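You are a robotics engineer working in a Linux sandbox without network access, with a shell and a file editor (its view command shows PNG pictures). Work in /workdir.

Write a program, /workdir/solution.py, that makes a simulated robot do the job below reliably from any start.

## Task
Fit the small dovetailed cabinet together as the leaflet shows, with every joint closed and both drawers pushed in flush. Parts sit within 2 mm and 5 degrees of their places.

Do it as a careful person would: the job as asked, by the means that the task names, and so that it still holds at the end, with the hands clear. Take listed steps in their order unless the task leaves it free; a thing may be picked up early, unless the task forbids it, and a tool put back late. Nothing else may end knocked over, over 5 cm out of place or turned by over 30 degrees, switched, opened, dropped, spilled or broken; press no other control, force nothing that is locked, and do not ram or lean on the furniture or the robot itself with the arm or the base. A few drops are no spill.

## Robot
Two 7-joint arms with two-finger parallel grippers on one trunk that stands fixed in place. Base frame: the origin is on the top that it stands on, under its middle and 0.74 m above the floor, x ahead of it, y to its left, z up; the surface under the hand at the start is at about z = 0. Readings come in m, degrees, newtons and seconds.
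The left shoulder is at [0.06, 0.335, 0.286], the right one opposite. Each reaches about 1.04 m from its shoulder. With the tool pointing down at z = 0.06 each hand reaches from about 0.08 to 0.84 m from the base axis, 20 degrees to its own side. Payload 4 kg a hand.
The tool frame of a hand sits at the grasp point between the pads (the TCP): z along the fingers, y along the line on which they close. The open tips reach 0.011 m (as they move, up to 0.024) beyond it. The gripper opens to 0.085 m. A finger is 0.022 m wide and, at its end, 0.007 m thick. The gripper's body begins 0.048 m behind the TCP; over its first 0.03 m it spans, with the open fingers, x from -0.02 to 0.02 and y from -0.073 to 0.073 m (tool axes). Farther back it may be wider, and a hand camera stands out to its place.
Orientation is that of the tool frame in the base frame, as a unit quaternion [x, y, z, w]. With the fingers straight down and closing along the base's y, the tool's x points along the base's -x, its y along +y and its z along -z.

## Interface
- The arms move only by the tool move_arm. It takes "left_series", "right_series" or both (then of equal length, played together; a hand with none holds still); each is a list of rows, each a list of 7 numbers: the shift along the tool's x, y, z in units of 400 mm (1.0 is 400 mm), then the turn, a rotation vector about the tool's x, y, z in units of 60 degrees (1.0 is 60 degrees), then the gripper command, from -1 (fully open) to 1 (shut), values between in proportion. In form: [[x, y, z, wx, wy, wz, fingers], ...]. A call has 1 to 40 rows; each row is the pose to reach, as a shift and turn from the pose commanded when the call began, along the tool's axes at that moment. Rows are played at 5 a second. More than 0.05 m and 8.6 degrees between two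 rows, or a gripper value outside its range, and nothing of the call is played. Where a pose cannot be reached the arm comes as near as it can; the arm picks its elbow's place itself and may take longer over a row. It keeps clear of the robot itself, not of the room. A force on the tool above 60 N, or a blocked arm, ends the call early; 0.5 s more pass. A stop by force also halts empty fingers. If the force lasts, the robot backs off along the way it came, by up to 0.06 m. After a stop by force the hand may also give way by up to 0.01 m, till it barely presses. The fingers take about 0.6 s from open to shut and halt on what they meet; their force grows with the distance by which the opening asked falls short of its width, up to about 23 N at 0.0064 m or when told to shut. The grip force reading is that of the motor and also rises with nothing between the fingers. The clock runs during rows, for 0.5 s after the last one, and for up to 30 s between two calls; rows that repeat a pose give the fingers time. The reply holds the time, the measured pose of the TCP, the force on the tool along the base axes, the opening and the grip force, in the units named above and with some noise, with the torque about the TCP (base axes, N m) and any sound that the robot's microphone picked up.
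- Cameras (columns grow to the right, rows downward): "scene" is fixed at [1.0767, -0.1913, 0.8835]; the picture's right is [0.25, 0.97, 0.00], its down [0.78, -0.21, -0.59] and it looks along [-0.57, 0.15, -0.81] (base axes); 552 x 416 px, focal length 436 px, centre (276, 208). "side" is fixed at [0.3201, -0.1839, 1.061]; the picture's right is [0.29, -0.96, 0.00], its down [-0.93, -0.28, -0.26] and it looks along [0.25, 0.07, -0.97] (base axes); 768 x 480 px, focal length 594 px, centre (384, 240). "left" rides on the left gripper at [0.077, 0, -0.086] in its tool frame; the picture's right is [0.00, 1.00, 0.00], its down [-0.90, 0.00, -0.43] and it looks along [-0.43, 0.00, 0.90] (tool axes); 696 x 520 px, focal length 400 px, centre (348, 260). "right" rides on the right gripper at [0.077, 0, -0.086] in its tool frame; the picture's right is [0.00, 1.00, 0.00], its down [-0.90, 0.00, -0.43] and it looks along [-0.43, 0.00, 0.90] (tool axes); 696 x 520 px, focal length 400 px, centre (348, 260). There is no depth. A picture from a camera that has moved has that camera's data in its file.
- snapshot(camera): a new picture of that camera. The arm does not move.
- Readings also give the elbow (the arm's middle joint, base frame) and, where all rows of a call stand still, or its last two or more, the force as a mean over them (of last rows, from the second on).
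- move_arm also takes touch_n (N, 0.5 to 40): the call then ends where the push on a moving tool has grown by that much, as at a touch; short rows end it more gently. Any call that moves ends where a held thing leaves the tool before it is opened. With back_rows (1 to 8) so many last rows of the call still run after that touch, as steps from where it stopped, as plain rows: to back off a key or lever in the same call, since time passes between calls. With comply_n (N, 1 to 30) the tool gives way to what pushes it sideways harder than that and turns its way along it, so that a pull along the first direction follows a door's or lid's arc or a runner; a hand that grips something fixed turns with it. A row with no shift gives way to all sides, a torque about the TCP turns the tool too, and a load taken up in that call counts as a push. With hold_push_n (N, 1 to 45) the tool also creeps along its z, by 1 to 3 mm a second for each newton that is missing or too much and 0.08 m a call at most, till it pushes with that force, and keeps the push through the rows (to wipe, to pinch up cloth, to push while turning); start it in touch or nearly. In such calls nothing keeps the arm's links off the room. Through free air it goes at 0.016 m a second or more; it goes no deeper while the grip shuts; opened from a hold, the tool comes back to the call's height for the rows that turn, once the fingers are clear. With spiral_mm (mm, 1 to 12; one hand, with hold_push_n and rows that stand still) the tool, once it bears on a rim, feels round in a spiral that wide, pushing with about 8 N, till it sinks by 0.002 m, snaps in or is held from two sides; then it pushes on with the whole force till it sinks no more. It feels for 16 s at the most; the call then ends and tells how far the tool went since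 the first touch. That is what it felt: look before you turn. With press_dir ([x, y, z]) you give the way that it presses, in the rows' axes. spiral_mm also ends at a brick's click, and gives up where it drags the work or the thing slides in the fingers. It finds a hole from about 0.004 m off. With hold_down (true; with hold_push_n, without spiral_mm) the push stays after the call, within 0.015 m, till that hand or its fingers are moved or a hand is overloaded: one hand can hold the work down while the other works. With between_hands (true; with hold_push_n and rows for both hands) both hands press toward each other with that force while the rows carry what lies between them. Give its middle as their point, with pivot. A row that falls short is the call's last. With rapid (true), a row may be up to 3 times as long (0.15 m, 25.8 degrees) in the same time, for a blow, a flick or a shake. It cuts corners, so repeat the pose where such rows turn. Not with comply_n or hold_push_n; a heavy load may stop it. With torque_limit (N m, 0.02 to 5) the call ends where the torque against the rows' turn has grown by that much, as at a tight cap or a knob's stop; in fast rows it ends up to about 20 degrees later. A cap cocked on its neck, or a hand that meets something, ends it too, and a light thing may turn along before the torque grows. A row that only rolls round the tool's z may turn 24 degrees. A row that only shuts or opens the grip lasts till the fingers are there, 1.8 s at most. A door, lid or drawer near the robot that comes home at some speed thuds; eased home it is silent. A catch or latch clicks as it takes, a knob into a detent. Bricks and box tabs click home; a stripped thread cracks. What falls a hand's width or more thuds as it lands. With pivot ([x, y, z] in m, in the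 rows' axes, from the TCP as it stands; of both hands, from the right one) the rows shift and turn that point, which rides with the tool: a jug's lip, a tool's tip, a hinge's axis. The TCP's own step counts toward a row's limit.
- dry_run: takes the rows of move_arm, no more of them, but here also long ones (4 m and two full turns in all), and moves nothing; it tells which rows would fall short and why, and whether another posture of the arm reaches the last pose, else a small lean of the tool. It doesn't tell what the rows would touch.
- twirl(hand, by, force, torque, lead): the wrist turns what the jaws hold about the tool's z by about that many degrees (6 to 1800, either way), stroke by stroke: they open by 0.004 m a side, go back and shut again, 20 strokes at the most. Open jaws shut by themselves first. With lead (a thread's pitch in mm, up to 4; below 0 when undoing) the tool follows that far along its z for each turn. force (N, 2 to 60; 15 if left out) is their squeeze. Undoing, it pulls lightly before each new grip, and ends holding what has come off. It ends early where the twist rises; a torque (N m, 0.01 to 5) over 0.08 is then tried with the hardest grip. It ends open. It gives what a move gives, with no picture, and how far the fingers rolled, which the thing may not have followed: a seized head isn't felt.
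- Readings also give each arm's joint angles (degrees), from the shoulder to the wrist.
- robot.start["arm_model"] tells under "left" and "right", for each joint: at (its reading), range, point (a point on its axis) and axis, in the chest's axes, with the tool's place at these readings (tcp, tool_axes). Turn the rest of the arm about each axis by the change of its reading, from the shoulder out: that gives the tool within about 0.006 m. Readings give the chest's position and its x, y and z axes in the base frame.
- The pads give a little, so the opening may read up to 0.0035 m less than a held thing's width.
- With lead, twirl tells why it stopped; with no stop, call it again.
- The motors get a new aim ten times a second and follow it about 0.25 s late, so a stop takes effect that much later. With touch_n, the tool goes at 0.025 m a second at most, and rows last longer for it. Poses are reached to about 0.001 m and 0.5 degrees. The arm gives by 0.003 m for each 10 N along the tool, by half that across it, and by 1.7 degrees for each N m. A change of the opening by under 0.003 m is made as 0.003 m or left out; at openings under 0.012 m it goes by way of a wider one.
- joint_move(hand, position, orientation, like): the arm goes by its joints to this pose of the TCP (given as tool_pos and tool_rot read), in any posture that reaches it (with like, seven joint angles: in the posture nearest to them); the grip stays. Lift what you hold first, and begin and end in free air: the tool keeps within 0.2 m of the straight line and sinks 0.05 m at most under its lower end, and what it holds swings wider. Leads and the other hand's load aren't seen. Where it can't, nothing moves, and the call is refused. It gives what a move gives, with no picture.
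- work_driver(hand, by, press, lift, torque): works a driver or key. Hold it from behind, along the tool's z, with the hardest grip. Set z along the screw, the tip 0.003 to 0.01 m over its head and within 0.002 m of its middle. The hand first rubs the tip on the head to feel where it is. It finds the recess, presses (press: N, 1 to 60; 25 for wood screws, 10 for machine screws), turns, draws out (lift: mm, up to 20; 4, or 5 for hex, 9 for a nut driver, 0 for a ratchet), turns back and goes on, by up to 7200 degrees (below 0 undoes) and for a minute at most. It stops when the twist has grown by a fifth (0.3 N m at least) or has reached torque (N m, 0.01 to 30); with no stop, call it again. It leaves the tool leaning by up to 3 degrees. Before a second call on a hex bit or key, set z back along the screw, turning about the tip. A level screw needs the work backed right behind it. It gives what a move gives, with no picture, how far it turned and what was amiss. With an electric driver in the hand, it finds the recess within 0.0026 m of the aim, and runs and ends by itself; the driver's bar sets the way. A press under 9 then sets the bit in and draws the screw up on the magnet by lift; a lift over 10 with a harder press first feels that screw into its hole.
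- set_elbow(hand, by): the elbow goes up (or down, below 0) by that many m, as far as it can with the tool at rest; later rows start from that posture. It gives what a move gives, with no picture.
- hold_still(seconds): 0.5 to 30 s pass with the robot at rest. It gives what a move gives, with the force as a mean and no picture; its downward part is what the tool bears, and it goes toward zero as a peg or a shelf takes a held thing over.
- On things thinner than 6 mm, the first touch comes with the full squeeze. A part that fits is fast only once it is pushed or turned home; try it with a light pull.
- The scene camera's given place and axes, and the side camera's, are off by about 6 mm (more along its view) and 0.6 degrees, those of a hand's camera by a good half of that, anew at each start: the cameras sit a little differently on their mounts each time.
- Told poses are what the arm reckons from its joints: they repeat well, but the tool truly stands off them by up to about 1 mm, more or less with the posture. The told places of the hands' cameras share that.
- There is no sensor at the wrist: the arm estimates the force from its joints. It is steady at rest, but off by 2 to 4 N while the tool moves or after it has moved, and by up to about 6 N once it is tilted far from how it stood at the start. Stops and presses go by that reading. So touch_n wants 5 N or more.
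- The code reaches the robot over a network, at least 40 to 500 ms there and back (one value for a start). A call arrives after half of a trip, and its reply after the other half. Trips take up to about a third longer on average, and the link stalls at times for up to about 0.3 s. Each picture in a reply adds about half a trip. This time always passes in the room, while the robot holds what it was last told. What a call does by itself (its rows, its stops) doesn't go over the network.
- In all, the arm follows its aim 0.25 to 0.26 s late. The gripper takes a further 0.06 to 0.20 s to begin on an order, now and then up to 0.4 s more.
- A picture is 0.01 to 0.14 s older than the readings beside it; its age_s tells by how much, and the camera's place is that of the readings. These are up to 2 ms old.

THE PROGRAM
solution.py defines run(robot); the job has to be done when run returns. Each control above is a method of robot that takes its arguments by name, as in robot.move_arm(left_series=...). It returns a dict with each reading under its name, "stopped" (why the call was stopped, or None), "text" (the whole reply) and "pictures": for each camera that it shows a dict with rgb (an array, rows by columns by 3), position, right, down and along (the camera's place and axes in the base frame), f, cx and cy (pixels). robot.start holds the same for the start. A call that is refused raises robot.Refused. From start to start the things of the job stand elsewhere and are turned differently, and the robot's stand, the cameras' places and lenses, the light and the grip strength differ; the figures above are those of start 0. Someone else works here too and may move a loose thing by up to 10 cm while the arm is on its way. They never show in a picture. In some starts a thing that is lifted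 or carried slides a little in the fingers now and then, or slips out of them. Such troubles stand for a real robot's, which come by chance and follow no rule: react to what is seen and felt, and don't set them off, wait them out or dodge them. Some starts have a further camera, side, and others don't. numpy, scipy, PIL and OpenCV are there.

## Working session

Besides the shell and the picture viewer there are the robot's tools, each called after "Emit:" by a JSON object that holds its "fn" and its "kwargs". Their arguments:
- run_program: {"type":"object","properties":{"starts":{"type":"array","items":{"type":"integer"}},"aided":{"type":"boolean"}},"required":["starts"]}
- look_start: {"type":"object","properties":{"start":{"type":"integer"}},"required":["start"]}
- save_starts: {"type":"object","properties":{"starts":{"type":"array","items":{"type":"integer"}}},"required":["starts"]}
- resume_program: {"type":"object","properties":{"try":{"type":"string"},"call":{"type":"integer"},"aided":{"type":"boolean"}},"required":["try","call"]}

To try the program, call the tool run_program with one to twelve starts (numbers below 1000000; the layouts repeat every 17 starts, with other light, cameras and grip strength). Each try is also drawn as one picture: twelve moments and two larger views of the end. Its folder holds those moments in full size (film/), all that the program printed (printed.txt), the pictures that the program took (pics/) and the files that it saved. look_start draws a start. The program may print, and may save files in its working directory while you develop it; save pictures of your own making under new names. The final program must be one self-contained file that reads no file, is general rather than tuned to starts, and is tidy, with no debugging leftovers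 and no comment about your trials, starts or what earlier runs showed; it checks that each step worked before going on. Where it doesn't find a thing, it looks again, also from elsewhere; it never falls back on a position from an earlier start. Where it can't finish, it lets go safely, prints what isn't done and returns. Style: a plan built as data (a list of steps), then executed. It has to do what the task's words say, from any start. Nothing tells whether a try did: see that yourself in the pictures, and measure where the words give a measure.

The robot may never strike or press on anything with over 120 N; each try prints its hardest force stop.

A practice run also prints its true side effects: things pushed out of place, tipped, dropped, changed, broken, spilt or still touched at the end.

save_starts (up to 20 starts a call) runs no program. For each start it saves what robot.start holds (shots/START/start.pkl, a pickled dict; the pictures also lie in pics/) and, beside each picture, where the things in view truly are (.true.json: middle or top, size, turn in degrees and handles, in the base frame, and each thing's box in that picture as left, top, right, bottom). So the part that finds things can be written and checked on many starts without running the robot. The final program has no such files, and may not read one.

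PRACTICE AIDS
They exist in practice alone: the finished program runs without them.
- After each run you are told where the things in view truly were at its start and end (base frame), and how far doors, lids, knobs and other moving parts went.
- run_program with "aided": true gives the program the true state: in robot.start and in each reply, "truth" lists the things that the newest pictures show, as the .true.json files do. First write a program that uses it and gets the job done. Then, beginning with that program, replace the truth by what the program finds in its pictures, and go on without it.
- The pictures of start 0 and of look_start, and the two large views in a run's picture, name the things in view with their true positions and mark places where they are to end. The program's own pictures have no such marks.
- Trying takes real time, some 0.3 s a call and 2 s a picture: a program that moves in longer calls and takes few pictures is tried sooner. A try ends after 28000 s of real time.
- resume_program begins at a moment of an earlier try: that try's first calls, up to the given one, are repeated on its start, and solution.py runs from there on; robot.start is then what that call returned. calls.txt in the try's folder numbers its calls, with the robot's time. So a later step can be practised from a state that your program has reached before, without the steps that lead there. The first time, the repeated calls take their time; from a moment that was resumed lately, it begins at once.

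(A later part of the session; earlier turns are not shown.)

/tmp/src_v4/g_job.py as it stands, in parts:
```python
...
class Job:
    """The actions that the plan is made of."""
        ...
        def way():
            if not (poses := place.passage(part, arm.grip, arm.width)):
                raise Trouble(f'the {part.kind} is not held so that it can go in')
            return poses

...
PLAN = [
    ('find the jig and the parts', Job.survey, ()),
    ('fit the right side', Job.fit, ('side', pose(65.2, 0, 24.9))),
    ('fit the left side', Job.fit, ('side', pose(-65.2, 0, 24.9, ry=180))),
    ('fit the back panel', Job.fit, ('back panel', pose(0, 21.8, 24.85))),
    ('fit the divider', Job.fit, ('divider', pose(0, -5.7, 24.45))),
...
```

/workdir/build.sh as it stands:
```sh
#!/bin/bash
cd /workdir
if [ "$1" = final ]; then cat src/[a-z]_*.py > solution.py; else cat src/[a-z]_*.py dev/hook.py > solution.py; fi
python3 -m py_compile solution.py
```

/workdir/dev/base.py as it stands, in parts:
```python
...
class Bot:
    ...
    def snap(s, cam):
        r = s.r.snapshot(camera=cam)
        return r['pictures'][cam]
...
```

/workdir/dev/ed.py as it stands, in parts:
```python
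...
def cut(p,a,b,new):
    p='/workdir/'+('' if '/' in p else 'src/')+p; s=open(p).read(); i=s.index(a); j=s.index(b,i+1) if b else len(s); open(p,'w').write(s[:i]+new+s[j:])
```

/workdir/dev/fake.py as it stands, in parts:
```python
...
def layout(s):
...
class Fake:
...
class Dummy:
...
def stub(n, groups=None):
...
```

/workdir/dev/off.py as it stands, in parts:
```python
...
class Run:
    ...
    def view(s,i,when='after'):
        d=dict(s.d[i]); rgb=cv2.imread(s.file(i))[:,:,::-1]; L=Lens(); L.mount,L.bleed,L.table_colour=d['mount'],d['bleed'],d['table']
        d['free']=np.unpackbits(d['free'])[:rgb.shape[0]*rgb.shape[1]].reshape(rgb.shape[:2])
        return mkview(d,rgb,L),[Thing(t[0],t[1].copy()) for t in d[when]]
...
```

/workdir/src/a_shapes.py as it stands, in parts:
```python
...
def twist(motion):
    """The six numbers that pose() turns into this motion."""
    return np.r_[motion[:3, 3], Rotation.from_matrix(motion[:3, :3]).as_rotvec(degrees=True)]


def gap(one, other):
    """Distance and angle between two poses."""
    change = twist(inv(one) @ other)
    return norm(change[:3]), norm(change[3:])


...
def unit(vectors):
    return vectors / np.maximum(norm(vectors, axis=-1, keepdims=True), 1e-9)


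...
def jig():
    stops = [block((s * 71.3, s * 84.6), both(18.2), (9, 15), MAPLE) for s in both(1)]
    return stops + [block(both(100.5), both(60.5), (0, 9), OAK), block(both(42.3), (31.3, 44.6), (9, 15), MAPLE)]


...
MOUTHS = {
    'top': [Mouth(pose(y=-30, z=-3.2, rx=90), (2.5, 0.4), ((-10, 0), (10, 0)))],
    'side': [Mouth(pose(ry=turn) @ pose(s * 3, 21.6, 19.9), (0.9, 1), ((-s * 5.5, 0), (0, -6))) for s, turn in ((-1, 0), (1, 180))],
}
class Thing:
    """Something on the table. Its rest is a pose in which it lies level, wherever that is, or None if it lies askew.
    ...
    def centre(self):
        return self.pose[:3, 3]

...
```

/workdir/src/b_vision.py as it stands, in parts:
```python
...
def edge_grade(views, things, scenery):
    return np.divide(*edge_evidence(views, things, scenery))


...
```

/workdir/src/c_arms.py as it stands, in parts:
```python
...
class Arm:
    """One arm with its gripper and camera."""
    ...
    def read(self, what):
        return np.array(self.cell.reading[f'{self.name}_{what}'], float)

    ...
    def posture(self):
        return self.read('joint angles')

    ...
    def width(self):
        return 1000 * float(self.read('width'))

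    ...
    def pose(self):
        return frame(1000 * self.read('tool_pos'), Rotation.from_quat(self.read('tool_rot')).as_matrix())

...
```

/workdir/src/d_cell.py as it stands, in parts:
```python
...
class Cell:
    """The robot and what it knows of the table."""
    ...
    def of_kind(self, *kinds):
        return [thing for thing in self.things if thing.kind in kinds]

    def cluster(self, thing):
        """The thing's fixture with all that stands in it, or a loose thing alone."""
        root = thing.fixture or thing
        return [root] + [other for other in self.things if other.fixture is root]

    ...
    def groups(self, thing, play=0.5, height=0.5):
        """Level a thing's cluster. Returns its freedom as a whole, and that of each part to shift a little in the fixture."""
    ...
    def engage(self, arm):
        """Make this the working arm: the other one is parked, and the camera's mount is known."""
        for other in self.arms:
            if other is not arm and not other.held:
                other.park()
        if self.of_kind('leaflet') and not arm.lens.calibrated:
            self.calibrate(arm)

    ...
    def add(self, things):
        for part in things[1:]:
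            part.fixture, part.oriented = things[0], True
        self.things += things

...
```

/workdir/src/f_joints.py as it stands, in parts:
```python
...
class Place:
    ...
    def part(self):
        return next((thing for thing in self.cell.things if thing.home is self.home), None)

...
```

```bash
cd /workdir; cat dev/hook.py dev/fake.py dev/f1.py dev/off.py dev/ed.py dev/v1.py dev/v3.py
```

```text
# ======================= development hooks (not part of the final program)
import os, time, pickle, sys, traceback, builtins
np.set_printoptions(suppress=True, precision=2, linewidth=250)
DEV = dict(n=0, cell=None, views=[], log=open('log.txt', 'w'), said=[], truth=None)
def print(*a):
    builtins.print(*a, file=DEV['log'], flush=True)
    if a and isinstance(a[0], str) and a[0][:1].isalpha() and not a[0][:3].isupper(): DEV['said'].append(' '.join(map(str, a))[:150])
def _wrap(owner, name, after=None, before=None):
    f = getattr(owner, name)
    def g(*a, **k):
        if before: before(*a, **k)
        r = f(*a, **k)
        if after: after(r, *a, **k)
        return r
    setattr(owner, name, g)
    for i, step in enumerate(PLAN):
        if step[1] is f: PLAN[i] = (step[0], g, *step[2:])
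def _call(r, s, control, **a):
    DEV['n'] += 1; rd = s.cell.reading
    opts = {k: v for k, v in a.items() if k not in ('left_series', 'right_series', 'hand', 'position', 'orientation', 'like')}
    extra = [l for l in rd['text'].split('\n') if not l.startswith(('left', 'right', 'chest', 'clock', 'stopped', 'truth'))]
    print('  #%d' % DEV['n'], s.name[0], control[:5], opts or '', s.pose[:3, 3].round(1), ('q %s dq %.0f' % (s.posture.round(), abs(s.posture - a['like']).max())) if 'like' in a else 'F %s' % s.read('force'), 'w %.1f' % s.width, 't %.0f' % rd['clock'], ('STOP ' + r[:110]) if r else '', ('EXTRA ' + str(extra)[:200]) if extra else '')
_wrap(Arm, 'call', _call)
def _look(v, s):
    DEV['n'] += 1; DEV['cell'] = s.cell; v.n = DEV['n']; DEV['last'] = v; v.arm = s.name
    v.before = [(t.kind, t.pose.copy(), t is s.held) for t in s.cell.things]
    print('  #%d' % DEV['n'], s.name[0], 'look', len(DEV['views']), v.hand[:3, 3] - s.pose[:3, 3])
_wrap(Arm, 'look', _look)
def _note(v, cell):
    DEV['views'].append(dict(n=v.n, arm=v.arm, told=v.told, focal=v.focal, middle=v.middle, free=np.packbits(v.free), mount=v.lens.mount, bleed=v.lens.bleed, table=v.lens.table_colour, before=v.before, after=[(t.kind, t.pose.copy(), t.home) for t in cell.things], truth=DEV['truth']))
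def _before_call(s, control, **a):
    if DEV.get('last') is not None: _note(DEV['last'], s.cell); DEV['last'] = None
_wrap(Arm, 'call', None, _before_call)
_wrap(Arm, 'look', None, lambda s: _before_call(s, None))
_wrap(Cell, 'calibrate', lambda r, c, arm: print('LENS', arm.name, twist(arm.lens.mount), round(arm.lens.bleed, 2), 'jig', twist(c.jig.pose), 'bottom', twist(inv(c.jig.pose) @ c.cluster(c.jig)[1].pose)))
_wrap(Cell, 'survey', lambda r, c: print('FOUND', [(t.kind, t.centre.round().tolist(), round(twist(t.pose)[5])) for t in c.things if not t.fixture]))
def _pk(j, p, *a):
    T = p.part.pose @ inv(p.grasp.grip)
    print('PICK', p.part.kind, p.arm.name, 'cost %.0f w %.0f open %.0f lean %.0f' % (p.cost, p.grasp.width, p.opening, np.degrees(np.arccos(min(1, -T[2, 2])))), 'grip', p.grasp.grip[:3, 3].round(), 'at', p.part.centre.round(), '' if a else 'DETOUR')
_wrap(Job, 'pick', None, _pk)
_wrap(Job, 'draw', None, lambda j, s: print('RAKE', s.arm.name, s.way[1][:3, 3], s.way[-1][:3, 3]))
_wrap(Job, 'put_down', None, lambda j, a, s: print('PUTDOWN', a.name, twist(s)))
_wrap(Job, 'attempt', None, lambda j, a, g: print('=====', a.__name__, g[:1] if g and isinstance(g[0], str) else ''))
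_wrap(Place, 'lag', lambda r, *a: print('     lag %.1f' % r))
_hunt = hunt
def hunt(views, thing, *a, **k):
    was = thing.pose; g = _hunt(views, thing, *a, **k); h = views[0].hand
    print('     hunt %.2f' % g, twist(inv(h) @ thing.pose @ inv(was) @ h)[[0, 2, 4]]); return g
def _obs(v, j, arm):
    b = j.cell.of_kind('bottom')[0].pose; p = arm.held; v = DEV['last']
    rel = inv(b) @ p.pose
    if rel[2, 2] < 0: rel = rel @ pose(ry=180)
    print('     observe rel', twist(rel), 'grip', twist(arm.grip)[:3], 'jig', twist(j.cell.jig.pose), 'grade %.2f %.2f' % (edge_grade([v], [p], j.cell.things), edge_grade([v], j.cell.cluster(j.cell.jig), j.cell.things)))
_wrap(Job, 'observe', _obs)
def _orient(r, j, top):
    if not DEV['truth'] or not r: return
    tr = [t for t in DEV['truth'] if t['name'] == 'cabinet top']
    if tr and top.pose[:2, 0] @ [np.cos(np.radians(tr[0]['yaw'])), np.sin(np.radians(tr[0]['yaw']))] < 0:
        top.pose = top.pose @ pose(rz=180); top.rest = top.rest @ pose(rz=180); print('TOPFLIP')
_wrap(Job, 'tell_front', _orient)
def _handle(j, kind, home):
    if kind != 'handle' or DEV.get('hv'): return
    DEV['hv'] = 1; h = j.cell.of_kind('handle')[0]; y = np.degrees(np.arctan2(h.pose[1, 0], h.pose[0, 0]))
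    for d, e in ((90, 30), (45, 45), (270, 50)):
        v = j.cell.look_at(h.centre, (170, 210, 260), (e, e + 12), [y + d, y + d + 180])
        if v: print('HANDLEVIEW'); j.cell.measure([v], h)
_wrap(Job, 'fit', None, _handle)
_run = run
def run(robot):
    t0 = time.time(); snap = robot.snapshot
    def snapshot(**k):
        r = snap(**k); DEV['truth'] = r.get('truth')
        if not DEV['views']: print('KEYS', list(r))
        return r
    try: robot.snapshot = snapshot
    except Exception: pass
    try: _run(robot)
    except Exception: print(traceback.format_exc()); DEV['said'][-1] = 'CRASH ' + traceback.format_exc()[-200:]
    if DEV.get('last') is not None: _note(DEV['last'], DEV['cell'])
    pickle.dump(DEV['views'], open('views.pkl', 'wb'))
    builtins.print('real %.0f cpu %.0f' % (time.time() - t0, time.process_time()), DEV['said'][-6:])
"""Offline stand-in for the robot: kinematics only, perception stubbed."""
exec(open('/workdir/dev/off.py').read())
import json, traceback
def layout(s):
    seen = {}
    for k in [x for x in map(int, os.listdir('/workdir/shots')) if x % 17 == s % 17]:
        for f in glob.glob(f'/workdir/shots/{k}/pics/*.true.json'):
            for t in json.load(open(f))['things']: seen[(t['name'], tuple(np.round(t['centre'], 2)))] = t
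    by = {}
    for (n, _), t in seen.items():
        if all(norm(np.array(t['centre']) - o['centre']) > .01 for o in by.get(n, [])): by.setdefault(n, []).append(t)
    P = lambda t: pose(*1000 * np.array(t['centre']), rz=t['yaw'])
    b = P(by['cabinet bottom'][0]); J = b @ pose(z=-b[2, 3]); groups = []
    def fixture(name, at): return [Thing(k, at @ o, o) for k, o in FIXTURES[name].things] if 0 else None
    groups.append([Thing('jig', J), Thing('bottom', J @ pose(z=14))])
    W, L = J @ pose(-230, -80), J @ pose(-230, 72)
    groups.append([Thing('wide rack', W), Thing('side', W @ pose(55, 0, 35.8)), Thing('side', W @ pose(-55, 0, 35.8, ry=180)), Thing('divider', W @ pose(z=28.7))])
    groups.append([Thing('long rack', L), Thing('back panel', L @ pose(z=27.7))])
    l = P(by['leaflet'][0]); groups.append([Thing('leaflet', l @ pose(z=-l[2, 3]))])
    for name, kind, z in (('cabinet top', 'top', 5), ('small drawer', 'drawer', 19.5), ('cabinet handle', 'handle', 14.5)):
        for t in by.get(name, []):
            p = P(t); rest = pose(z=z)
            if t['tilt'] > 45: rest = pose(z=8.6) @ pose(rx=103)
            p[2, 3] = 0; groups.append([Thing(kind, p @ rest, rest)])
    return groups
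class Refused(Exception): pass
class Fake:
    Refused = Refused
    def __init__(s, n):
        s.start = pickle.load(open(f'/workdir/shots/{n}/start.pkl', 'rb')); s.r = dict(s.start); s.r['stopped'] = None
        s.L = {h: Linkage(s.start['arm_model'][h], s.start['chest position']) for h in ('left', 'right')}
        s.calls = 0; s.width = {}; s.notes = []; s.clock = 0
    def set(s, h, q, T):
        s.r = dict(s.r); s.r[h + '_joint angles'] = q; s.r[h + '_tool_pos'] = T[:3, 3] / 1000; s.r[h + '_tool_rot'] = Rotation.from_matrix(T[:3, :3]).as_quat(); s.calls += 1
    def T(s, h): return frame(1000 * np.array(s.r[h + '_tool_pos']), Rotation.from_quat(s.r[h + '_tool_rot']).as_matrix())
    def joint_move(s, hand, position, like, orientation):
        q0, q1 = np.array(s.r[hand + '_joint angles']), np.array(like); p = s.L[hand].forward(np.linspace(q0, q1, 30))[1][:, :3, 3]
        d = unit(p[-1] - p[0]); off = norm(p - p[0] - np.outer(((p - p[0]) @ d).clip(0, norm(p[-1] - p[0])), d), axis=1).max(); sink = min(p[0, 2], p[-1, 2]) - p[:, 2].min()
        if off > 190 or sink > 45: s.notes.append('joint_move off %.0f sink %.0f' % (off, sink))
        s.set(hand, q1, frame(1000 * np.array(position), Rotation.from_quat(orientation).as_matrix())); return s.r
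    def move_arm(s, **a):
        for h in ('left', 'right'):
            if h + '_series' not in a: continue
            T0, q = s.T(h), np.array(s.r[h + '_joint angles']); rows = np.array(a[h + '_series'])
            for row in rows[[len(rows) // 2, -1]]:
                T = T0 @ pose(*row[:6] * np.repeat((400, 60), 3)); P, room = s.L[h].inverse(T); k = (abs(P - q).max(1) + 1000 * (room < 1)).argmin()
                if room[k] < 1 or abs(P[k] - q).max() > 60: s.notes.append('line jump %.0f room %.0f at %s' % (abs(P[k] - q).max(), room[k], T[:3, 3].round()))
                q = P[k]
            s.set(h, q, T); w = (1 - row[6]) / 2 * 85
            s.r[h + '_width'] = max(w, s.width.get(h, 0)) / 1000
            if w > 0: s.width[h] = 0
        return s.r
class Dummy:
    def __init__(s, arm): s.hand = arm.pose; s.pose = arm.pose @ CAMERA
def stub(n, groups=None):
    robot = Fake(n); groups = groups or layout(n); G = globals()
    def survey(c):
        c.walls = [Thing('wall', groups[0][0].pose @ pose(y=420))]
        for g in groups: c.add(g)
        c.jig = groups[0][0]; c.floor = 35.
        c.engage(c.arms[0])
    Cell.survey = survey; Arm.look = lambda a: Dummy(a); G['fit'] = lambda *a, **k: None; G['edge_grade'] = lambda *a, **k: 0.9
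    G['colour_grade'] = lambda *a, **k: (0.9, 0.9)
    return robot
exec(open('/workdir/dev/fake.py').read())
G=globals(); P=print
def sim(n,groups=None,verbose=False):
    robot=stub(n,groups); t0=time.time(); out=[]
    def measure(c,v,t): t.doubtful=False; return True
    Cell.measure=measure; Cell.calibrate=lambda c,arm:setattr(arm.lens,'calibrated',True); G['notch_shade']=lambda *a:-1; Arm.follow=lambda a,v:None
    def pick(j,p,*a):
        out.append('%s:%s%d'%(p.part.kind[:4],p.arm.name[0],p.cost)+('' if a else '(detour)')); f=p.arm.fingers
        p.arm.fingers=lambda o:(robot.width.__setitem__(p.arm.name,p.grasp.width*(o==0)),f(o))
        try: _pick(j,p,*a)
        finally: del p.arm.fingers
    Job.pick=pick
    Job.draw=lambda j,s:(out.append('RAKE:%s%d %s'%(s.arm.name[0],s.cost,s.way[-1][:3,3].round())),_draw(j,s))
    G['print']=lambda *a:out.append(a[0]) if a[0][:3] in ('Try','Not') else None
    try: run(robot)
    except Exception: out.append(traceback.format_exc()[-600:])
    del G['print']; print(n,' '.join(out),robot.calls,'%.0fs'%(time.time()-t0),robot.notes,flush=True)
_pick,_draw=Job.pick,Job.draw
if __name__=='__main__':
    for n in map(int,sys.argv[1:]): sim(n)
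import sys,glob,pickle,time,os
for f in sorted(glob.glob('/workdir/src/[a-z]_*.py')): exec(compile(open(f).read(),f,'exec'))
np.set_printoptions(suppress=True,precision=2,linewidth=220)
def mkview(d,rgb,lens):
    T=d['told']; v=View(dict(right=T[:3,0],down=T[:3,1],along=T[:3,2],position=T[:3,3]/1000,f=d['focal'],cx=d['middle'][0]+.5,cy=d['middle'][1]+.5,rgb=rgb),lens); v.free=d['free'].copy(); return v
def survey(path):
    out,th=pickle.load(open(path,'rb')); L={'left':Lens(),'right':Lens()}
    return [mkview(d,rgb,L[n]) for n,d,rgb in out],[Thing(k,p) for k,p in th],L
def draw(v,things,scale=1,allthings=None):
    im=cv2.resize((v.rgb[:,:,::-1]*255*np.where(v.free,1,.6)[...,None]).astype(np.uint8),None,fx=scale,fy=scale,interpolation=cv2.INTER_CUBIC)
    for t in things:
        if t.pose is None: continue
        i=v.edges_in_sight(t,allthings or [x for x in things if x.pose is not None])
        for u in v.outline(t,i)[1][::(2 if scale<2 else 1)]: cv2.circle(im,tuple(np.round(((u+.5)*scale-.5)*16).astype(int).tolist()),8,(0,255,0),-1,cv2.LINE_8,4)
    return im
def grid(ims,cols):
    h=max(i.shape[0] for i in ims); w=max(i.shape[1] for i in ims); ims=[cv2.copyMakeBorder(i,0,h-i.shape[0],0,w-i.shape[1],0) for i in ims]
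    ims+=[ims[0]*0]*(-len(ims)%cols); return np.vstack([np.hstack(ims[i:i+cols]) for i in range(0,len(ims),cols)])
class Run:
        s.path=path if path.startswith('/') else glob.glob('/workdir/runs/'+path)[0]; s.d=pickle.load(open(s.path+'/views.pkl','rb'))
        s.files=[f for f in sorted(glob.glob(s.path+'/pics/*.png')) if not os.path.basename(f).startswith('000_')]
        import json
        s.pos=[1000*np.array(json.load(open(f[:-3]+'json'))['position']) for f in s.files]
    def file(s,i):
        d=s.d[i]; c=[k for k,f in enumerate(s.files) if f.endswith(d['arm']+'.png')]
        own=[k for k in range(len(s.d)) if s.d[k]['arm']==d['arm']]
        if len(c)==len(own): return s.files[c[own.index(i)]]
        return s.files[min(c,key=lambda k:norm(s.pos[k]-d['told'][:3,3]))]
    def view(s,i,when='after'):
        d=dict(s.d[i]); rgb=cv2.imread(s.file(i))[:,:,::-1]; L=Lens(); L.mount,L.bleed,L.table_colour=d['mount'],d['bleed'],d['table']
        d['free']=np.unpackbits(d['free'])[:rgb.shape[0]*rgb.shape[1]].reshape(rgb.shape[:2])
        return mkview(d,rgb,L),[Thing(t[0],t[1].copy()) for t in d[when]]
def crop(v,im,point,size,scale):
    u=(v.project(np.array([point],float))[0][0]*scale).astype(int); w,h=size
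    x=int(np.clip(u[0]-w//2,0,im.shape[1]-w)); y=int(np.clip(u[1]-h//2,0,im.shape[0]-h)); return im[y:y+h,x:x+w]
def sub(p,a,b):
    p='/workdir/'+('' if '/' in p else 'src/')+p; s=open(p).read(); assert a in s,(p,a); open(p,'w').write(s.replace(a,b))
def cut(p,a,b,new):
    p='/workdir/'+('' if '/' in p else 'src/')+p; s=open(p).read(); i=s.index(a); j=s.index(b,i+1) if b else len(s); open(p,'w').write(s[:i]+new+s[j:])
exec(open('/workdir/dev/off.py').read())
R=Run(sys.argv[1]); idx=[int(a) for a in sys.argv[2].split(',')]; sc=float(sys.argv[3]) if len(sys.argv)>3 else 1; cols=int(sys.argv[4]) if len(sys.argv)>4 else 2
box=[int(a) for a in sys.argv[5].split(',')] if len(sys.argv)>5 else (0,0,696,520)
ims=[]
for i in idx:
    v,th=R.view(i); im=draw(v,th,sc); im=im[int(box[1]*sc):int(box[3]*sc),int(box[0]*sc):int(box[2]*sc)].copy(); cv2.putText(im,str(i),(5,20),0,.7,(0,255,255),2); ims.append(im)
cv2.imwrite('/workdir/pics/v.png',grid(ims,cols))
exec(open('/workdir/dev/off.py').read())
def drawc(v,t,th,scale):
    im=cv2.resize((v.rgb[:,:,::-1]*255*np.where(v.free,1,.6)[...,None]).astype(np.uint8),None,fx=scale,fy=scale,interpolation=cv2.INTER_CUBIC)
    i=v.edges_in_sight(t,th); _,px,n,w=v.outline(t,i); o,s,_=v.nearest_edges(px,n,2); g=((s-3)/6).clip(0,1)*np.exp(-(o/1.2)**2)
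    for u,k,ss in zip(px,g,s): cv2.circle(im,tuple(np.round(((u+.5)*scale-.5)*16).astype(int).tolist()),20,(0,255,0) if k>.5 else (0,0,255) if ss>6 else (255,80,0),-1,cv2.LINE_AA,4)
    return im
if __name__=='__main__':
  ims=[]
  for a in sys.argv[3:]:
    r,i=a.split(':'); v,th=Run(r).view(int(i)); t=min([t for t in th if t.kind==sys.argv[1]],key=lambda t:norm(t.centre-v.hand[:3,3])); sc=float(sys.argv[2])
    im=crop(v,drawc(v,t,th,sc),t.centre,(700,620),sc).copy(); cv2.putText(im,'%s %.2f'%(a,edge_grade([v],[t],th)),(5,20),0,.6,(0,255,255),2); ims.append(im)
  cv2.imwrite('/workdir/pics/v.png',grid(ims,2))
```

```bash
cd /workdir; ls runs | tail -12; ls runs/$(ls runs | tail -3 | head -1) ; cat > dev/hook.py <<'EOF'


# ======================= development hooks (not part of the final program)
import os, time, pickle, sys, traceback, builtins
np.set_printoptions(suppress=True, precision=2, linewidth=250)
DEV = dict(n=0, cell=None, views=[], log=open('log.txt', 'w'), said=[], truth=None, cpu=time.process_time())
def print(*a):
    builtins.print(*a, file=DEV['log'], flush=True)
    if a and isinstance(a[0], str) and a[0][:1].isalpha() and not a[0][:3].isupper():
        DEV['said'].append(' '.join(map(str, a))[:110])
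        if sys.exc_info()[0] and not isinstance(sys.exc_info()[1], Trouble): builtins.print(traceback.format_exc(), file=DEV['log'], flush=True)
def _wrap(owner, name, after=None, before=None):
    f = getattr(owner, name)
    def g(*a, **k):
        if before: before(*a, **k)
        r = f(*a, **k)
        if after: after(r, *a, **k)
        return r
    g.__name__ = name
    setattr(owner, name, g)
    for i, step in enumerate(PLAN):
        if step.action is f: PLAN[i] = step._replace(action=g)
def _cpu():
    d = time.process_time() - DEV['cpu']; DEV['cpu'] += d
    return 'CPU %.0f' % d if d > 4 else ''
_armcall = Arm.call
def _call(s, control, **a):
    _flush(s.cell); cpu = _cpu(); rd0 = s.cell.reading
    try: return _armcall(s, control, **a)
    finally:
        rd = s.cell.reading; r = rd['stopped'] if rd is not rd0 else 'REFUSED'; DEV['n'] += rd is not rd0
        opts = {k: v for k, v in a.items() if k not in ('left_series', 'right_series', 'hand', 'position', 'orientation', 'like')}
        extra = [l for l in rd['text'].split('\n') if not l.startswith(('left', 'right', 'chest', 'clock', 'stopped', 'truth'))]
        print('  #%d' % DEV['n'], s.name[0], control[:5], opts or '', s.pose[:3, 3].round(1), ('q %s dq %.0f' % (s.posture.round(), abs(s.posture - a['like']).max())) if 'like' in a else 'F %s' % s.read('force'), 'w %.1f' % s.width, 't %.0f' % rd['clock'], ('STOP ' + r[:110]) if r else '', ('EXTRA ' + str(extra)[:200]) if extra and rd is not rd0 else '', cpu)
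Arm.call = _call
def _look(v, s):
    DEV['n'] += 1; DEV['cell'] = s.cell; v.n = DEV['n']; DEV['last'] = v; v.arm = s.name
    v.before = [(t.kind, t.pose.copy(), t is s.held) for t in s.cell.things]
    print('  #%d' % DEV['n'], s.name[0], 'look', len(DEV['views']), _cpu())
def _flush(cell):
    if (v := DEV.get('last')) is not None:
        DEV['last'] = None
        DEV['views'].append(dict(n=v.n, arm=v.arm, told=v.told, focal=v.focal, middle=v.middle, free=np.packbits(v.free), mount=v.lens.mount, bleed=v.lens.bleed, table=v.lens.table_colour, before=v.before, after=[(t.kind, t.pose.copy(), t.home) for t in cell.things], truth=DEV['truth']))
        if len(DEV['views']) % 10 == 0: pickle.dump(DEV['views'], open('views.pkl', 'wb'))
_wrap(Arm, 'look', _look, lambda s: _flush(s.cell))
_wrap(Cell, 'calibrate', lambda r, c, arm: print('LENS', arm.name, twist(arm.lens.mount), round(arm.lens.bleed, 2), 'jig', twist(c.jig.pose), 'bottom', twist(inv(c.jig.pose) @ c.cluster(c.jig)[1].pose)))
_wrap(Cell, 'find_parts', lambda r, c: print('FOUND', [(t.kind, t.centre.round().tolist(), round(twist(t.pose)[5])) for t in c.things if not t.fixture]))
def _pk(j, p, *a):
    T = p.part.pose @ inv(p.grasp.grip)
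    print('PICK', p.part.kind, p.arm.name, 'cost %.0f w %.0f open %.0f lean %.0f' % (p.cost, p.grasp.width, p.opening, np.degrees(np.arccos(min(1, -T[2, 2])))), 'grip', p.grasp.grip[:3, 3].round(), 'at', p.part.centre.round(), '' if a else 'DETOUR')
_wrap(Job, 'pick', None, _pk)
_wrap(Job, 'hand_over', None, lambda *a: print('HANDOVER'))
_wrap(Job, 'draw', None, lambda j, s: print('RAKE', s.arm.name, s.way[1][:3, 3], s.way[-1][:3, 3]))
_wrap(Job, 'put_down', None, lambda j, a, s: print('PUTDOWN', a.name, twist(s)))
_wrap(Job, 'attempt', None, lambda j, a, *g: print('=====', a.__name__, g[:1] if g and isinstance(g[0], str) else ''))
_wrap(Place, 'lag', lambda r, *a: print('     lag %.1f' % r))
_hunt = hunt
def hunt(views, thing, *a, **k):
    was = thing.pose; g = _hunt(views, thing, *a, **k); h = views[0].hand
    if k.get('count') != 2: print('     hunt %.2f' % g, twist(inv(h) @ thing.pose @ inv(was) @ h)[[0, 2, 4]])
    return g
def _obs(v, j, arm):
    b = j.cell.of_kind('bottom')[0].pose; p = arm.held; v = DEV['last']
    rel = inv(b) @ p.pose
    if rel[2, 2] < 0: rel = rel @ pose(ry=180)
    print('     observe rel', twist(rel), 'grip', twist(arm.grip)[:3], 'jig', twist(j.cell.jig.pose), 'grade %.2f %.2f' % (edge_grade([v], [p], j.cell.things), edge_grade([v], j.cell.cluster(j.cell.jig), j.cell.things)))
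_wrap(Job, 'observe', _obs)
_run = run
def run(robot):
    t0 = time.time(); snap = robot.snapshot; print('CWD', os.getcwd())
    def snapshot(**k):
        r = snap(**k); DEV['truth'] = r.get('truth')
        return r
    try: robot.snapshot = snapshot
    except Exception: pass
    try: _run(robot)
    except Exception: print(traceback.format_exc()); DEV['said'][-1] = 'CRASH ' + traceback.format_exc()[-200:]
    _flush(DEV['cell'])
    pickle.dump(DEV['views'], open('views.pkl', 'wb'))
    builtins.print('real %.0f cpu %.0f' % (time.time() - t0, time.process_time()), DEV['said'][-6:])
EOF
python3 - <<'EOF'
exec(open('/workdir/dev/ed.py').read())
cut('dev/fake.py',"def stub(n","zzzz" and None,'''def stub(n, groups=None):
    robot = Fake(n); groups = groups or layout(n); G = globals()
    def survey(c):
        c.walls = [Thing('wall', groups[0][0].pose @ pose(y=420))]
        for g in groups: c.add(g)
        c.jig = groups[0][0]; c.floor = 35.; groups[0][1].home = pose()
        c.engage(c.arms[0])
    Cell.find_jig = survey; Cell.find_leaflet = Cell.find_parts = lambda c: None
    Arm.look = lambda a: Dummy(a); G['fit'] = lambda *a, **k: None; G['edge_grade'] = lambda *a, **k: 0.9
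    G['edge_evidence'] = lambda *a, **k: (9, 10); G['colour_grade'] = lambda *a, **k: (0.9, 0.9)
    return robot
''')
EOF
cat > dev/f1.py <<'EOF'
exec(open('/workdir/dev/fake.py').read())
G=globals(); P=print
def sim(n,groups=None,verbose=False):
    robot=stub(n,groups); t0=time.time(); out=[]
    def measure(c,v,t,least=0): t.doubtful=False; return True
    Cell.measure=measure; Cell.calibrate=lambda c,arm:setattr(arm.lens,'calibrated',True); Arm.follow=lambda a,v:None
    def mc(view,at,mouth,scenery):
        if unit(view.pose[:3,3]-at[:3,3])@at[:3,2]<.45: return None
        for t in scenery:
            for m in MOUTHS.get(t.kind,()):
                if max(gap(t.pose@m.frame,at))<1: return .4
        return 0.
    G['mouth_contrast']=mc
    def seize(j,p,twin):
        out.append('%s:%s%d'%(p.part.kind[:4],p.arm.name[0],p.cost)); f=p.arm.fingers
        p.arm.fingers=lambda o:(robot.width.__setitem__(p.arm.name,p.grasp.width*(o==0)),f(o))
        try: _seize(j,p,twin)
        finally: del p.arm.fingers
    Job.seize=seize
    Job.put_down=lambda j,a,s:(out.append('PUT'),_put(j,a,s))
    Job.hand_over=lambda j,*a:(out.append('HAND'),_hand(j,*a))[1]
    Job.draw=lambda j,s:(out.append('RAKE:%s%d %s'%(s.arm.name[0],s.cost,s.way[-1][:3,3].round())),_draw(j,s))
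    def pr(*a):
        if a[0][:3] in ('Tro','Not'): out.append(a[0])
        if sys.exc_info()[0] and not isinstance(sys.exc_info()[1],Trouble): out.append(traceback.format_exc()[-500:])
    G['print']=pr
    try: run(robot)
    except Exception: out.append(traceback.format_exc()[-600:])
    del G['print']; print(n,' '.join(out),robot.calls,'%.0fs'%(time.time()-t0),robot.notes,flush=True)
_seize,_draw,_put,_hand=Job.seize,Job.draw,Job.put_down,Job.hand_over
if __name__=='__main__':
    for n in map(int,sys.argv[1:]): sim(n)
EOF
./build.sh && export OMP_NUM_THREADS=1 && (timeout 550 python3 dev/f1.py 0 1 2 3 4 5 6 7 > /tmp/o1 2>&1 & timeout 550 python3 dev/f1.py 8 9 10 11 12 13 14 15 16 > /tmp/o2 2>&1; wait; cat /tmp/o1 /tmp/o2)
```

```text
012_start4
012_start6
013_start35
013_start36
013_start37
013_start38
013_start39
013_start40
013_start41
013_start42
014_start41
015_start41
calls.txt
film
film.png
log.txt
pics
printed.txt
solution.py
views.pkl
0 side:r34 side:r38 back:r21 divi:r32 top:l55 hand:l58 draw:r83 draw:r88 176 18s []
1 side:r51 side:r73 back:r41 divi:r43 top:r78 hand:r59 draw:r85 draw:l133 189 32s []
2 side:r42 side:r41 back:r25 divi:r27 top:r54 hand:r55 draw:r65 draw:l93 177 14s []
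3 side:r45 side:r33 back:r25 divi:r27 top:l92 hand:r73 draw:r67 draw:r57 180 12s []
4 side:r39 side:r35 back:r26 divi:r27 top:r43 hand:r88 draw:r58 draw:r59 176 8s []
5 side:r46 side:r73 back:r33 divi:r28 top:r56 hand:r53 draw:r68 draw:l123 180 17s []
6 side:r43 side:r43 back:r30 divi:r28 top:r46 hand:r50 draw:r67 draw:l110 176 16s []
7 side:r39 side:r53 back:r35 divi:r48 top:r44 hand:r53 draw:r47 draw:r79 176 11s []
8 side:r36 side:r39 back:r22 divi:r32 RAKE:r56 [ 782. -107.   23.] top:r44 hand:r56 draw:r53 draw:r81 183 45s []
9 side:r39 side:r41 back:r34 divi:r28 top:r54 hand:r44 draw:r58 draw:r65 173 7s []
10 side:r43 side:r41 back:r25 divi:r27 top:r65 hand:r61 draw:r58 draw:r113 176 14s []
11 side:r41 side:r43 back:r30 divi:r28 top:r45 hand:r42 draw:r83 draw:r115 173 18s []
12 side:r35 side:r39 back:r22 divi:r32 top:r38 hand:r43 draw:r89 draw:r130 179 34s []
13 side:r39 side:r44 back:r35 divi:r35 top:r46 hand:r96 draw:r61 draw:r113 177 26s []
14 side:r51 side:r32 back:r26 divi:r30 top:l98 hand:l44 draw:l63 draw:l75 180 7s []
15 side:r50 side:r34 back:r26 divi:r30 top:r47 hand:r47 draw:r60 draw:r67 175 6s []
16 side:r42 side:r41 back:r34 divi:r28 top:r59 hand:r74 PUT hand:r98 draw:l98 draw:l68 196 27s []
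```

Emit:
{"fn": "run_program", "kwargs": {"starts": [43,44,45,46,47,48,49,67,59,51]}}

```text
start 43: the program ran to its end; ended at 645 s after 308 calls; force stops 0; side effects: none; picture: runs/016_start43/film.png
truly, at the start (base frame, m): cabinet top middle [0.236, -0.146, 0.005], turned -162.0 degrees; cabinet side middle [0.265, 0.355, 0.036], turned 90.0 degrees; small drawer middle [0.197, -0.012, 0.02], turned -25.0 degrees; cabinet side middle [0.265, 0.245, 0.036], turned -90.0 degrees; small drawer middle [0.461, 0.019, 0.02], turned 79.0 degrees; divider middle [0.265, 0.3, 0.029], turned -90.0 degrees; back panel middle [0.417, 0.3, 0.028], turned -90.0 degrees; cabinet handle middle [0.47, 0.166, 0.015], turned -173.0 degrees; cabinet bottom middle [0.345, 0.07, 0.014], turned -90.0 degrees; leaflet middle [0.658, 0.045, 0.133], turned -93.0 degrees
truly, at the end (base frame, m): cabinet top middle [0.345, 0.071, 0.064], turned -90.0 degrees; cabinet side middle [0.344, 0.136, 0.039], turned 90.0 degrees; small drawer middle [0.332, 0.102, 0.039], turned -89.0 degrees; cabinet side middle [0.345, 0.005, 0.039], turned -90.0 degrees; small drawer middle [0.334, 0.038, 0.039], turned -90.0 degrees; divider middle [0.339, 0.071, 0.039], turned -90.0 degrees; back panel middle [0.367, 0.071, 0.039], turned -90.0 degrees; cabinet handle middle [0.345, 0.071, 0.077], turned 91.0 degrees
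real 888 cpu 116 ['Trouble: the leaflet is not to be seen.', 'The cabinet is together.']

start 44: the program ran to its end; ended at 1136 s after 833 calls; force stops 0; side effects: none; picture: runs/016_start44/film.png
truly, at the start (base frame, m): cabinet top middle [0.392, -0.115, 0.005], turned 85.0 degrees; cabinet side middle [0.215, 0.255, 0.036], turned 90.0 degrees; small drawer middle [0.305, -0.245, 0.02], turned 146.0 degrees; cabinet side middle [0.215, 0.145, 0.036], turned -90.0 degrees; small drawer middle [0.183, -0.261, 0.02], turned 114.0 degrees; divider middle [0.215, 0.2, 0.029], turned -90.0 degrees; back panel middle [0.367, 0.2, 0.028], turned -90.0 degrees; cabinet handle middle [0.163, -0.091, 0.015], turned 151.0 degrees; leaflet middle [0.601, -0.054, 0.133], turned -91.0 degrees; cabinet bottom middle [0.295, -0.03, 0.014], turned -90.0 degrees
truly, at the end (base frame, m): cabinet top middle [0.392, -0.115, 0.005], turned 85.0 degrees; cabinet side middle [0.296, -0.095, 0.039], turned -91.0 degrees; small drawer middle [0.305, -0.245, 0.02], turned 146.0 degrees; cabinet side middle [0.296, 0.036, 0.039], turned 91.0 degrees; small drawer middle [0.183, -0.261, 0.02], turned 114.0 degrees; divider middle [0.215, 0.2, 0.029], turned -90.0 degrees; back panel middle [0.42, -0.36, 0.02], turned -180.0 degrees; cabinet handle middle [0.163, -0.091, 0.015], turned 151.0 degrees
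real 1544 cpu 78 ['Trouble: the back panel does not go in.', 'Trouble: the back panel does not go in.', 'Trouble: the back panel does not go in.', 'Trouble: the back panel does not go in.', 'Trouble: the back panel does not go in.', 'Not done: fit the back panel; fit the divider; fit the top; fit the handle; set the right drawer in; push the ']

start 45: the program ran to its end; ended at 525 s after 267 calls; force stops 0; side effects: none; picture: runs/016_start45/film.png
truly, at the start (base frame, m): cabinet top middle [0.343, -0.21, 0.005], turned -169.0 degrees; cabinet side middle [0.215, 0.355, 0.036], turned 90.0 degrees; small drawer middle [0.123, 0.008, 0.02], turned -26.0 degrees; cabinet side middle [0.215, 0.245, 0.036], turned -90.0 degrees; small drawer middle [0.192, -0.099, 0.02], turned -54.0 degrees; divider middle [0.215, 0.3, 0.029], turned -90.0 degrees; back panel middle [0.367, 0.3, 0.028], turned -90.0 degrees; cabinet handle middle [0.427, 0.115, 0.015], turned -56.0 degrees; leaflet middle [0.63, 0.16, 0.133], turned -89.0 degrees; cabinet bottom middle [0.295, 0.07, 0.014], turned -90.0 degrees
truly, at the end (base frame, m): cabinet top middle [0.296, 0.07, 0.064], turned -90.0 degrees; cabinet side middle [0.295, 0.135, 0.039], turned 90.0 degrees; small drawer middle [0.282, 0.102, 0.039], turned -89.0 degrees; cabinet side middle [0.296, 0.005, 0.039], turned -89.0 degrees; small drawer middle [0.283, 0.037, 0.039], turned -89.0 degrees; divider middle [0.29, 0.07, 0.039], turned -89.0 degrees; back panel middle [0.318, 0.07, 0.039], turned -90.0 degrees; cabinet handle middle [0.296, 0.07, 0.077], turned -90.0 degrees
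real 700 cpu 67 ['The cabinet is together.']

start 46: the program ran to its end; ended at 747 s after 354 calls; force stops 0; side effects: none; picture: runs/016_start46/film.png
truly, at the start (base frame, m): cabinet top middle [0.648, -0.142, 0.005], turned 14.0 degrees; cabinet side middle [0.295, -0.085, 0.036], turned 180.0 degrees; small drawer middle [0.826, -0.177, 0.02], turned 163.0 degrees; cabinet side middle [0.405, -0.085, 0.036], turned 0.0 degrees; small drawer middle [0.602, 0.135, 0.02], turned -156.0 degrees; divider middle [0.35, -0.085, 0.029], turned 0.0 degrees; back panel middle [0.35, 0.067, 0.028], turned 0.0 degrees; cabinet handle middle [0.582, -0.098, 0.015], turned -6.0 degrees; leaflet middle [0.625, 0.319, 0.133], turned 1.0 degrees; cabinet bottom middle [0.58, -0.005, 0.014], turned 0.0 degrees
truly, at the end (base frame, m): cabinet top middle [0.579, -0.005, 0.064], turned 0.0 degrees; cabinet side middle [0.514, -0.006, 0.039], turned 180.0 degrees; small drawer middle [0.612, -0.018, 0.039], turned 0.0 degrees; cabinet side middle [0.644, -0.006, 0.039], turned 0.0 degrees; small drawer middle [0.548, -0.018, 0.039], turned 180.0 degrees; divider middle [0.58, -0.011, 0.039], turned 0.0 degrees; back panel middle [0.579, 0.016, 0.039], turned 0.0 degrees; cabinet handle middle [0.579, -0.006, 0.077], turned 0.0 degrees
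real 932 cpu 116 ['Trouble: the top is not where it was seen.', 'Trouble: the drawer slipped out of the right hand.', 'The cabinet is together.']

start 47: the program ran to its end; ended at 1023 s after 629 calls; force stops 0; side effects: none; picture: runs/016_start47/film.png
truly, at the start (base frame, m): cabinet top middle [0.131, 0.063, 0.005], turned -75.0 degrees; cabinet side middle [0.215, 0.405, 0.036], turned 90.0 degrees; small drawer middle [0.402, 0.122, 0.02], turned 67.0 degrees; cabinet side middle [0.215, 0.295, 0.036], turned -90.0 degrees; small drawer middle [0.231, -0.208, 0.02], turned 8.0 degrees; divider middle [0.215, 0.35, 0.029], turned -90.0 degrees; back panel middle [0.367, 0.35, 0.028], turned -90.0 degrees; cabinet handle middle [0.268, 0.399, 0.015], turned 96.0 degrees; leaflet middle [0.579, 0.035, 0.133], turned -91.0 degrees; cabinet bottom middle [0.295, 0.12, 0.014], turned -90.0 degrees
truly, at the end (base frame, m): cabinet top middle [0.296, 0.121, 0.064], turned -90.0 degrees; cabinet side middle [0.296, 0.185, 0.039], turned 90.0 degrees; small drawer middle [0.284, 0.089, 0.039], turned -90.0 degrees; cabinet side middle [0.296, 0.056, 0.039], turned -90.0 degrees; small drawer middle [0.283, 0.152, 0.039], turned -90.0 degrees; divider middle [0.29, 0.12, 0.039], turned -90.0 degrees; back panel middle [0.317, 0.121, 0.039], turned -90.0 degrees; cabinet handle middle [0.296, 0.121, 0.077], turned 90.0 degrees
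real 1301 cpu 120 ['Trouble: the fingers did not close on the divider.', 'Trouble: the fingers did not close on the divider.', 'Trouble: the fingers did not close on the divider.', 'Trouble: the fingers did not close on the divider.', 'Trouble: the handle does not go in.', 'The cabinet is together.']

start 48: the program ran to its end; ended at 1447 s after 893 calls; force stops 1, the hardest at 60 N; side effects: none; picture: runs/016_start48/film.png
truly, at the start (base frame, m): cabinet top middle [0.118, -0.128, 0.005], turned -119.0 degrees; cabinet side middle [0.165, 0.255, 0.036], turned 90.0 degrees; small drawer middle [0.338, -0.22, 0.02], turned 99.0 degrees; cabinet side middle [0.165, 0.145, 0.036], turned -90.0 degrees; small drawer middle [0.184, -0.267, 0.02], turned -96.0 degrees; divider middle [0.165, 0.2, 0.029], turned -90.0 degrees; back panel middle [0.317, 0.2, 0.028], turned -90.0 degrees; cabinet handle middle [0.087, -0.095, 0.015], turned -113.0 degrees; leaflet middle [0.546, -0.076, 0.133], turned -98.0 degrees; cabinet bottom middle [0.245, -0.03, 0.014], turned -90.0 degrees
truly, at the end (base frame, m): cabinet top middle [0.118, -0.128, 0.005], turned -119.0 degrees; cabinet side middle [0.234, -0.095, 0.039], turned -92.0 degrees; small drawer middle [0.338, -0.22, 0.02], turned 99.0 degrees; cabinet side middle [0.239, 0.035, 0.039], turned 87.0 degrees; small drawer middle [0.184, -0.267, 0.02], turned -96.0 degrees; divider middle [0.419, 0.242, 0.023], turned -90.0 degrees; back panel middle [0.215, -0.029, 0.039], turned -93.0 degrees; cabinet handle middle [0.087, -0.095, 0.015], turned -113.0 degrees
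real 1942 cpu 189 ['Trouble: the divider slipped out of the right hand.', 'Trouble: the divider does not go in.', 'Trouble: the divider does not go in.', 'Trouble: the divider does not go in.', 'Trouble: the divider slipped out of the right hand.', 'Not done: fit the divider; fit the top; fit the handle; set the right drawer in; push the right drawer flush; ']

start 49: the program ran to its end; ended at 473 s after 258 calls; force stops 0; side effects: none; picture: runs/016_start49/film.png
truly, at the start (base frame, m): cabinet top middle [0.341, -0.291, 0.005], turned -176.0 degrees; cabinet side middle [0.165, 0.255, 0.036], turned 90.0 degrees; small drawer middle [0.345, 0.053, 0.02], turned 98.0 degrees; cabinet side middle [0.165, 0.145, 0.036], turned -90.0 degrees; small drawer middle [0.111, 0.049, 0.02], turned 96.0 degrees; divider middle [0.165, 0.2, 0.029], turned -90.0 degrees; back panel middle [0.317, 0.2, 0.028], turned -90.0 degrees; cabinet handle middle [0.394, 0.161, 0.015], turned -85.0 degrees; leaflet middle [0.562, 0.001, 0.133], turned -87.0 degrees; cabinet bottom middle [0.245, -0.03, 0.014], turned -90.0 degrees
truly, at the end (base frame, m): cabinet top middle [0.244, -0.029, 0.064], turned -90.0 degrees; cabinet side middle [0.245, 0.036, 0.039], turned 89.0 degrees; small drawer middle [0.232, -0.061, 0.039], turned -91.0 degrees; cabinet side middle [0.244, -0.095, 0.039], turned -90.0 degrees; small drawer middle [0.232, 0.003, 0.039], turned -91.0 degrees; divider middle [0.238, -0.029, 0.039], turned -90.0 degrees; back panel middle [0.266, -0.029, 0.039], turned -90.0 degrees; cabinet handle middle [0.244, -0.029, 0.077], turned -90.0 degrees
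real 652 cpu 46 ['The cabinet is together.']

start 67: the program ran to its end; ended at 906 s after 483 calls; force stops 0; side effects: none; picture: runs/016_start67/film.png
truly, at the start (base frame, m): cabinet top middle [0.319, -0.148, 0.005], turned -1.0 degrees; cabinet side middle [0.265, 0.355, 0.036], turned 90.0 degrees; small drawer middle [0.244, -0.32, 0.02], turned -127.0 degrees; cabinet side middle [0.265, 0.245, 0.036], turned -90.0 degrees; small drawer middle [0.181, -0.22, 0.02], turned -55.0 degrees; divider middle [0.265, 0.3, 0.029], turned -90.0 degrees; back panel middle [0.417, 0.3, 0.028], turned -90.0 degrees; cabinet handle middle [0.43, 0.017, 0.009], turned -53.0 degrees; cabinet bottom middle [0.345, 0.07, 0.014], turned -90.0 degrees; leaflet middle [0.644, 0.032, 0.133], turned -100.0 degrees
truly, at the end (base frame, m): cabinet top middle [0.342, 0.07, 0.064], turned -92.0 degrees; cabinet side middle [0.345, 0.135, 0.039], turned 87.0 degrees; small drawer middle [0.329, 0.038, 0.039], turned -92.0 degrees; cabinet side middle [0.339, 0.005, 0.039], turned -92.0 degrees; small drawer middle [0.332, 0.103, 0.039], turned -93.0 degrees; divider middle [0.335, 0.07, 0.039], turned -92.0 degrees; back panel middle [0.364, 0.07, 0.039], turned -92.0 degrees; cabinet handle middle [0.342, 0.07, 0.077], turned 88.0 degrees
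real 1285 cpu 149 ['Trouble: the top is not where it was seen.', 'Trouble: the handle does not go in.', 'Trouble: the handle does not sit right.', 'Trouble: the fingers have no room at the drawer.', 'The cabinet is together.']

start 59: the program ran to its end; ended at 645 s after 292 calls; force stops 0; side effects: none; picture: runs/016_start59/film.png
truly, at the start (base frame, m): cabinet top middle [0.936, -0.066, 0.005], turned -99.0 degrees; cabinet side middle [0.295, -0.085, 0.036], turned 180.0 degrees; small drawer middle [0.551, 0.087, 0.02], turned 11.0 degrees; cabinet side middle [0.405, -0.085, 0.036], turned 0.0 degrees; small drawer middle [0.718, 0.022, 0.02], turned 77.0 degrees; divider middle [0.35, -0.085, 0.029], turned 0.0 degrees; back panel middle [0.35, 0.067, 0.028], turned 0.0 degrees; cabinet handle middle [0.451, -0.097, 0.015], turned -70.0 degrees; leaflet middle [0.691, 0.285, 0.133], turned -12.0 degrees; cabinet bottom middle [0.58, -0.005, 0.014], turned 0.0 degrees
truly, at the end (base frame, m): cabinet top middle [0.58, -0.006, 0.064], turned 0.0 degrees; cabinet side middle [0.514, -0.007, 0.039], turned -180.0 degrees; small drawer middle [0.612, -0.019, 0.039], turned 1.0 degrees; cabinet side middle [0.645, -0.006, 0.039], turned 0.0 degrees; small drawer middle [0.547, -0.019, 0.039], turned 1.0 degrees; divider middle [0.58, -0.012, 0.039], turned 1.0 degrees; back panel middle [0.58, 0.015, 0.039], turned 0.0 degrees; cabinet handle middle [0.58, -0.007, 0.077], turned 0.0 degrees
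real 826 cpu 94 ['Trouble: the drawer is not where it was seen.', 'The cabinet is together.']

start 51: the program ran to its end; ended at 856 s after 393 calls; force stops 0; side effects: none; picture: runs/016_start51/film.png
truly, at the start (base frame, m): cabinet top middle [0.632, 0.143, 0.005], turned 161.0 degrees; cabinet side middle [0.245, -0.035, 0.036], turned 180.0 degrees; small drawer middle [0.639, -0.089, 0.02], turned 141.0 degrees; cabinet side middle [0.355, -0.035, 0.036], turned 0.0 degrees; small drawer middle [0.809, -0.162, 0.02], turned 99.0 degrees; divider middle [0.3, -0.035, 0.029], turned 0.0 degrees; back panel middle [0.3, 0.117, 0.028], turned 0.0 degrees; cabinet handle middle [0.198, 0.071, 0.015], turned -100.0 degrees; leaflet middle [0.58, 0.358, 0.133], turned 3.0 degrees; cabinet bottom middle [0.53, 0.045, 0.014], turned 0.0 degrees
truly, at the end (base frame, m): cabinet top middle [0.53, 0.046, 0.064], turned 0.0 degrees; cabinet side middle [0.464, 0.046, 0.039], turned 180.0 degrees; small drawer middle [0.562, 0.034, 0.039], turned -1.0 degrees; cabinet side middle [0.603, 0.046, 0.039], turned 0.0 degrees; small drawer middle [0.498, 0.033, 0.039], turned -180.0 degrees; divider middle [0.53, 0.04, 0.039], turned 0.0 degrees; back panel middle [0.529, 0.067, 0.039], turned 0.0 degrees; cabinet handle middle [0.53, 0.046, 0.076], turned 0.0 degrees
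real 1047 cpu 122 ['Trouble: the top slipped out of the left hand.', 'Trouble: the drawer is not where it was seen.', 'The cabinet is together.']
```

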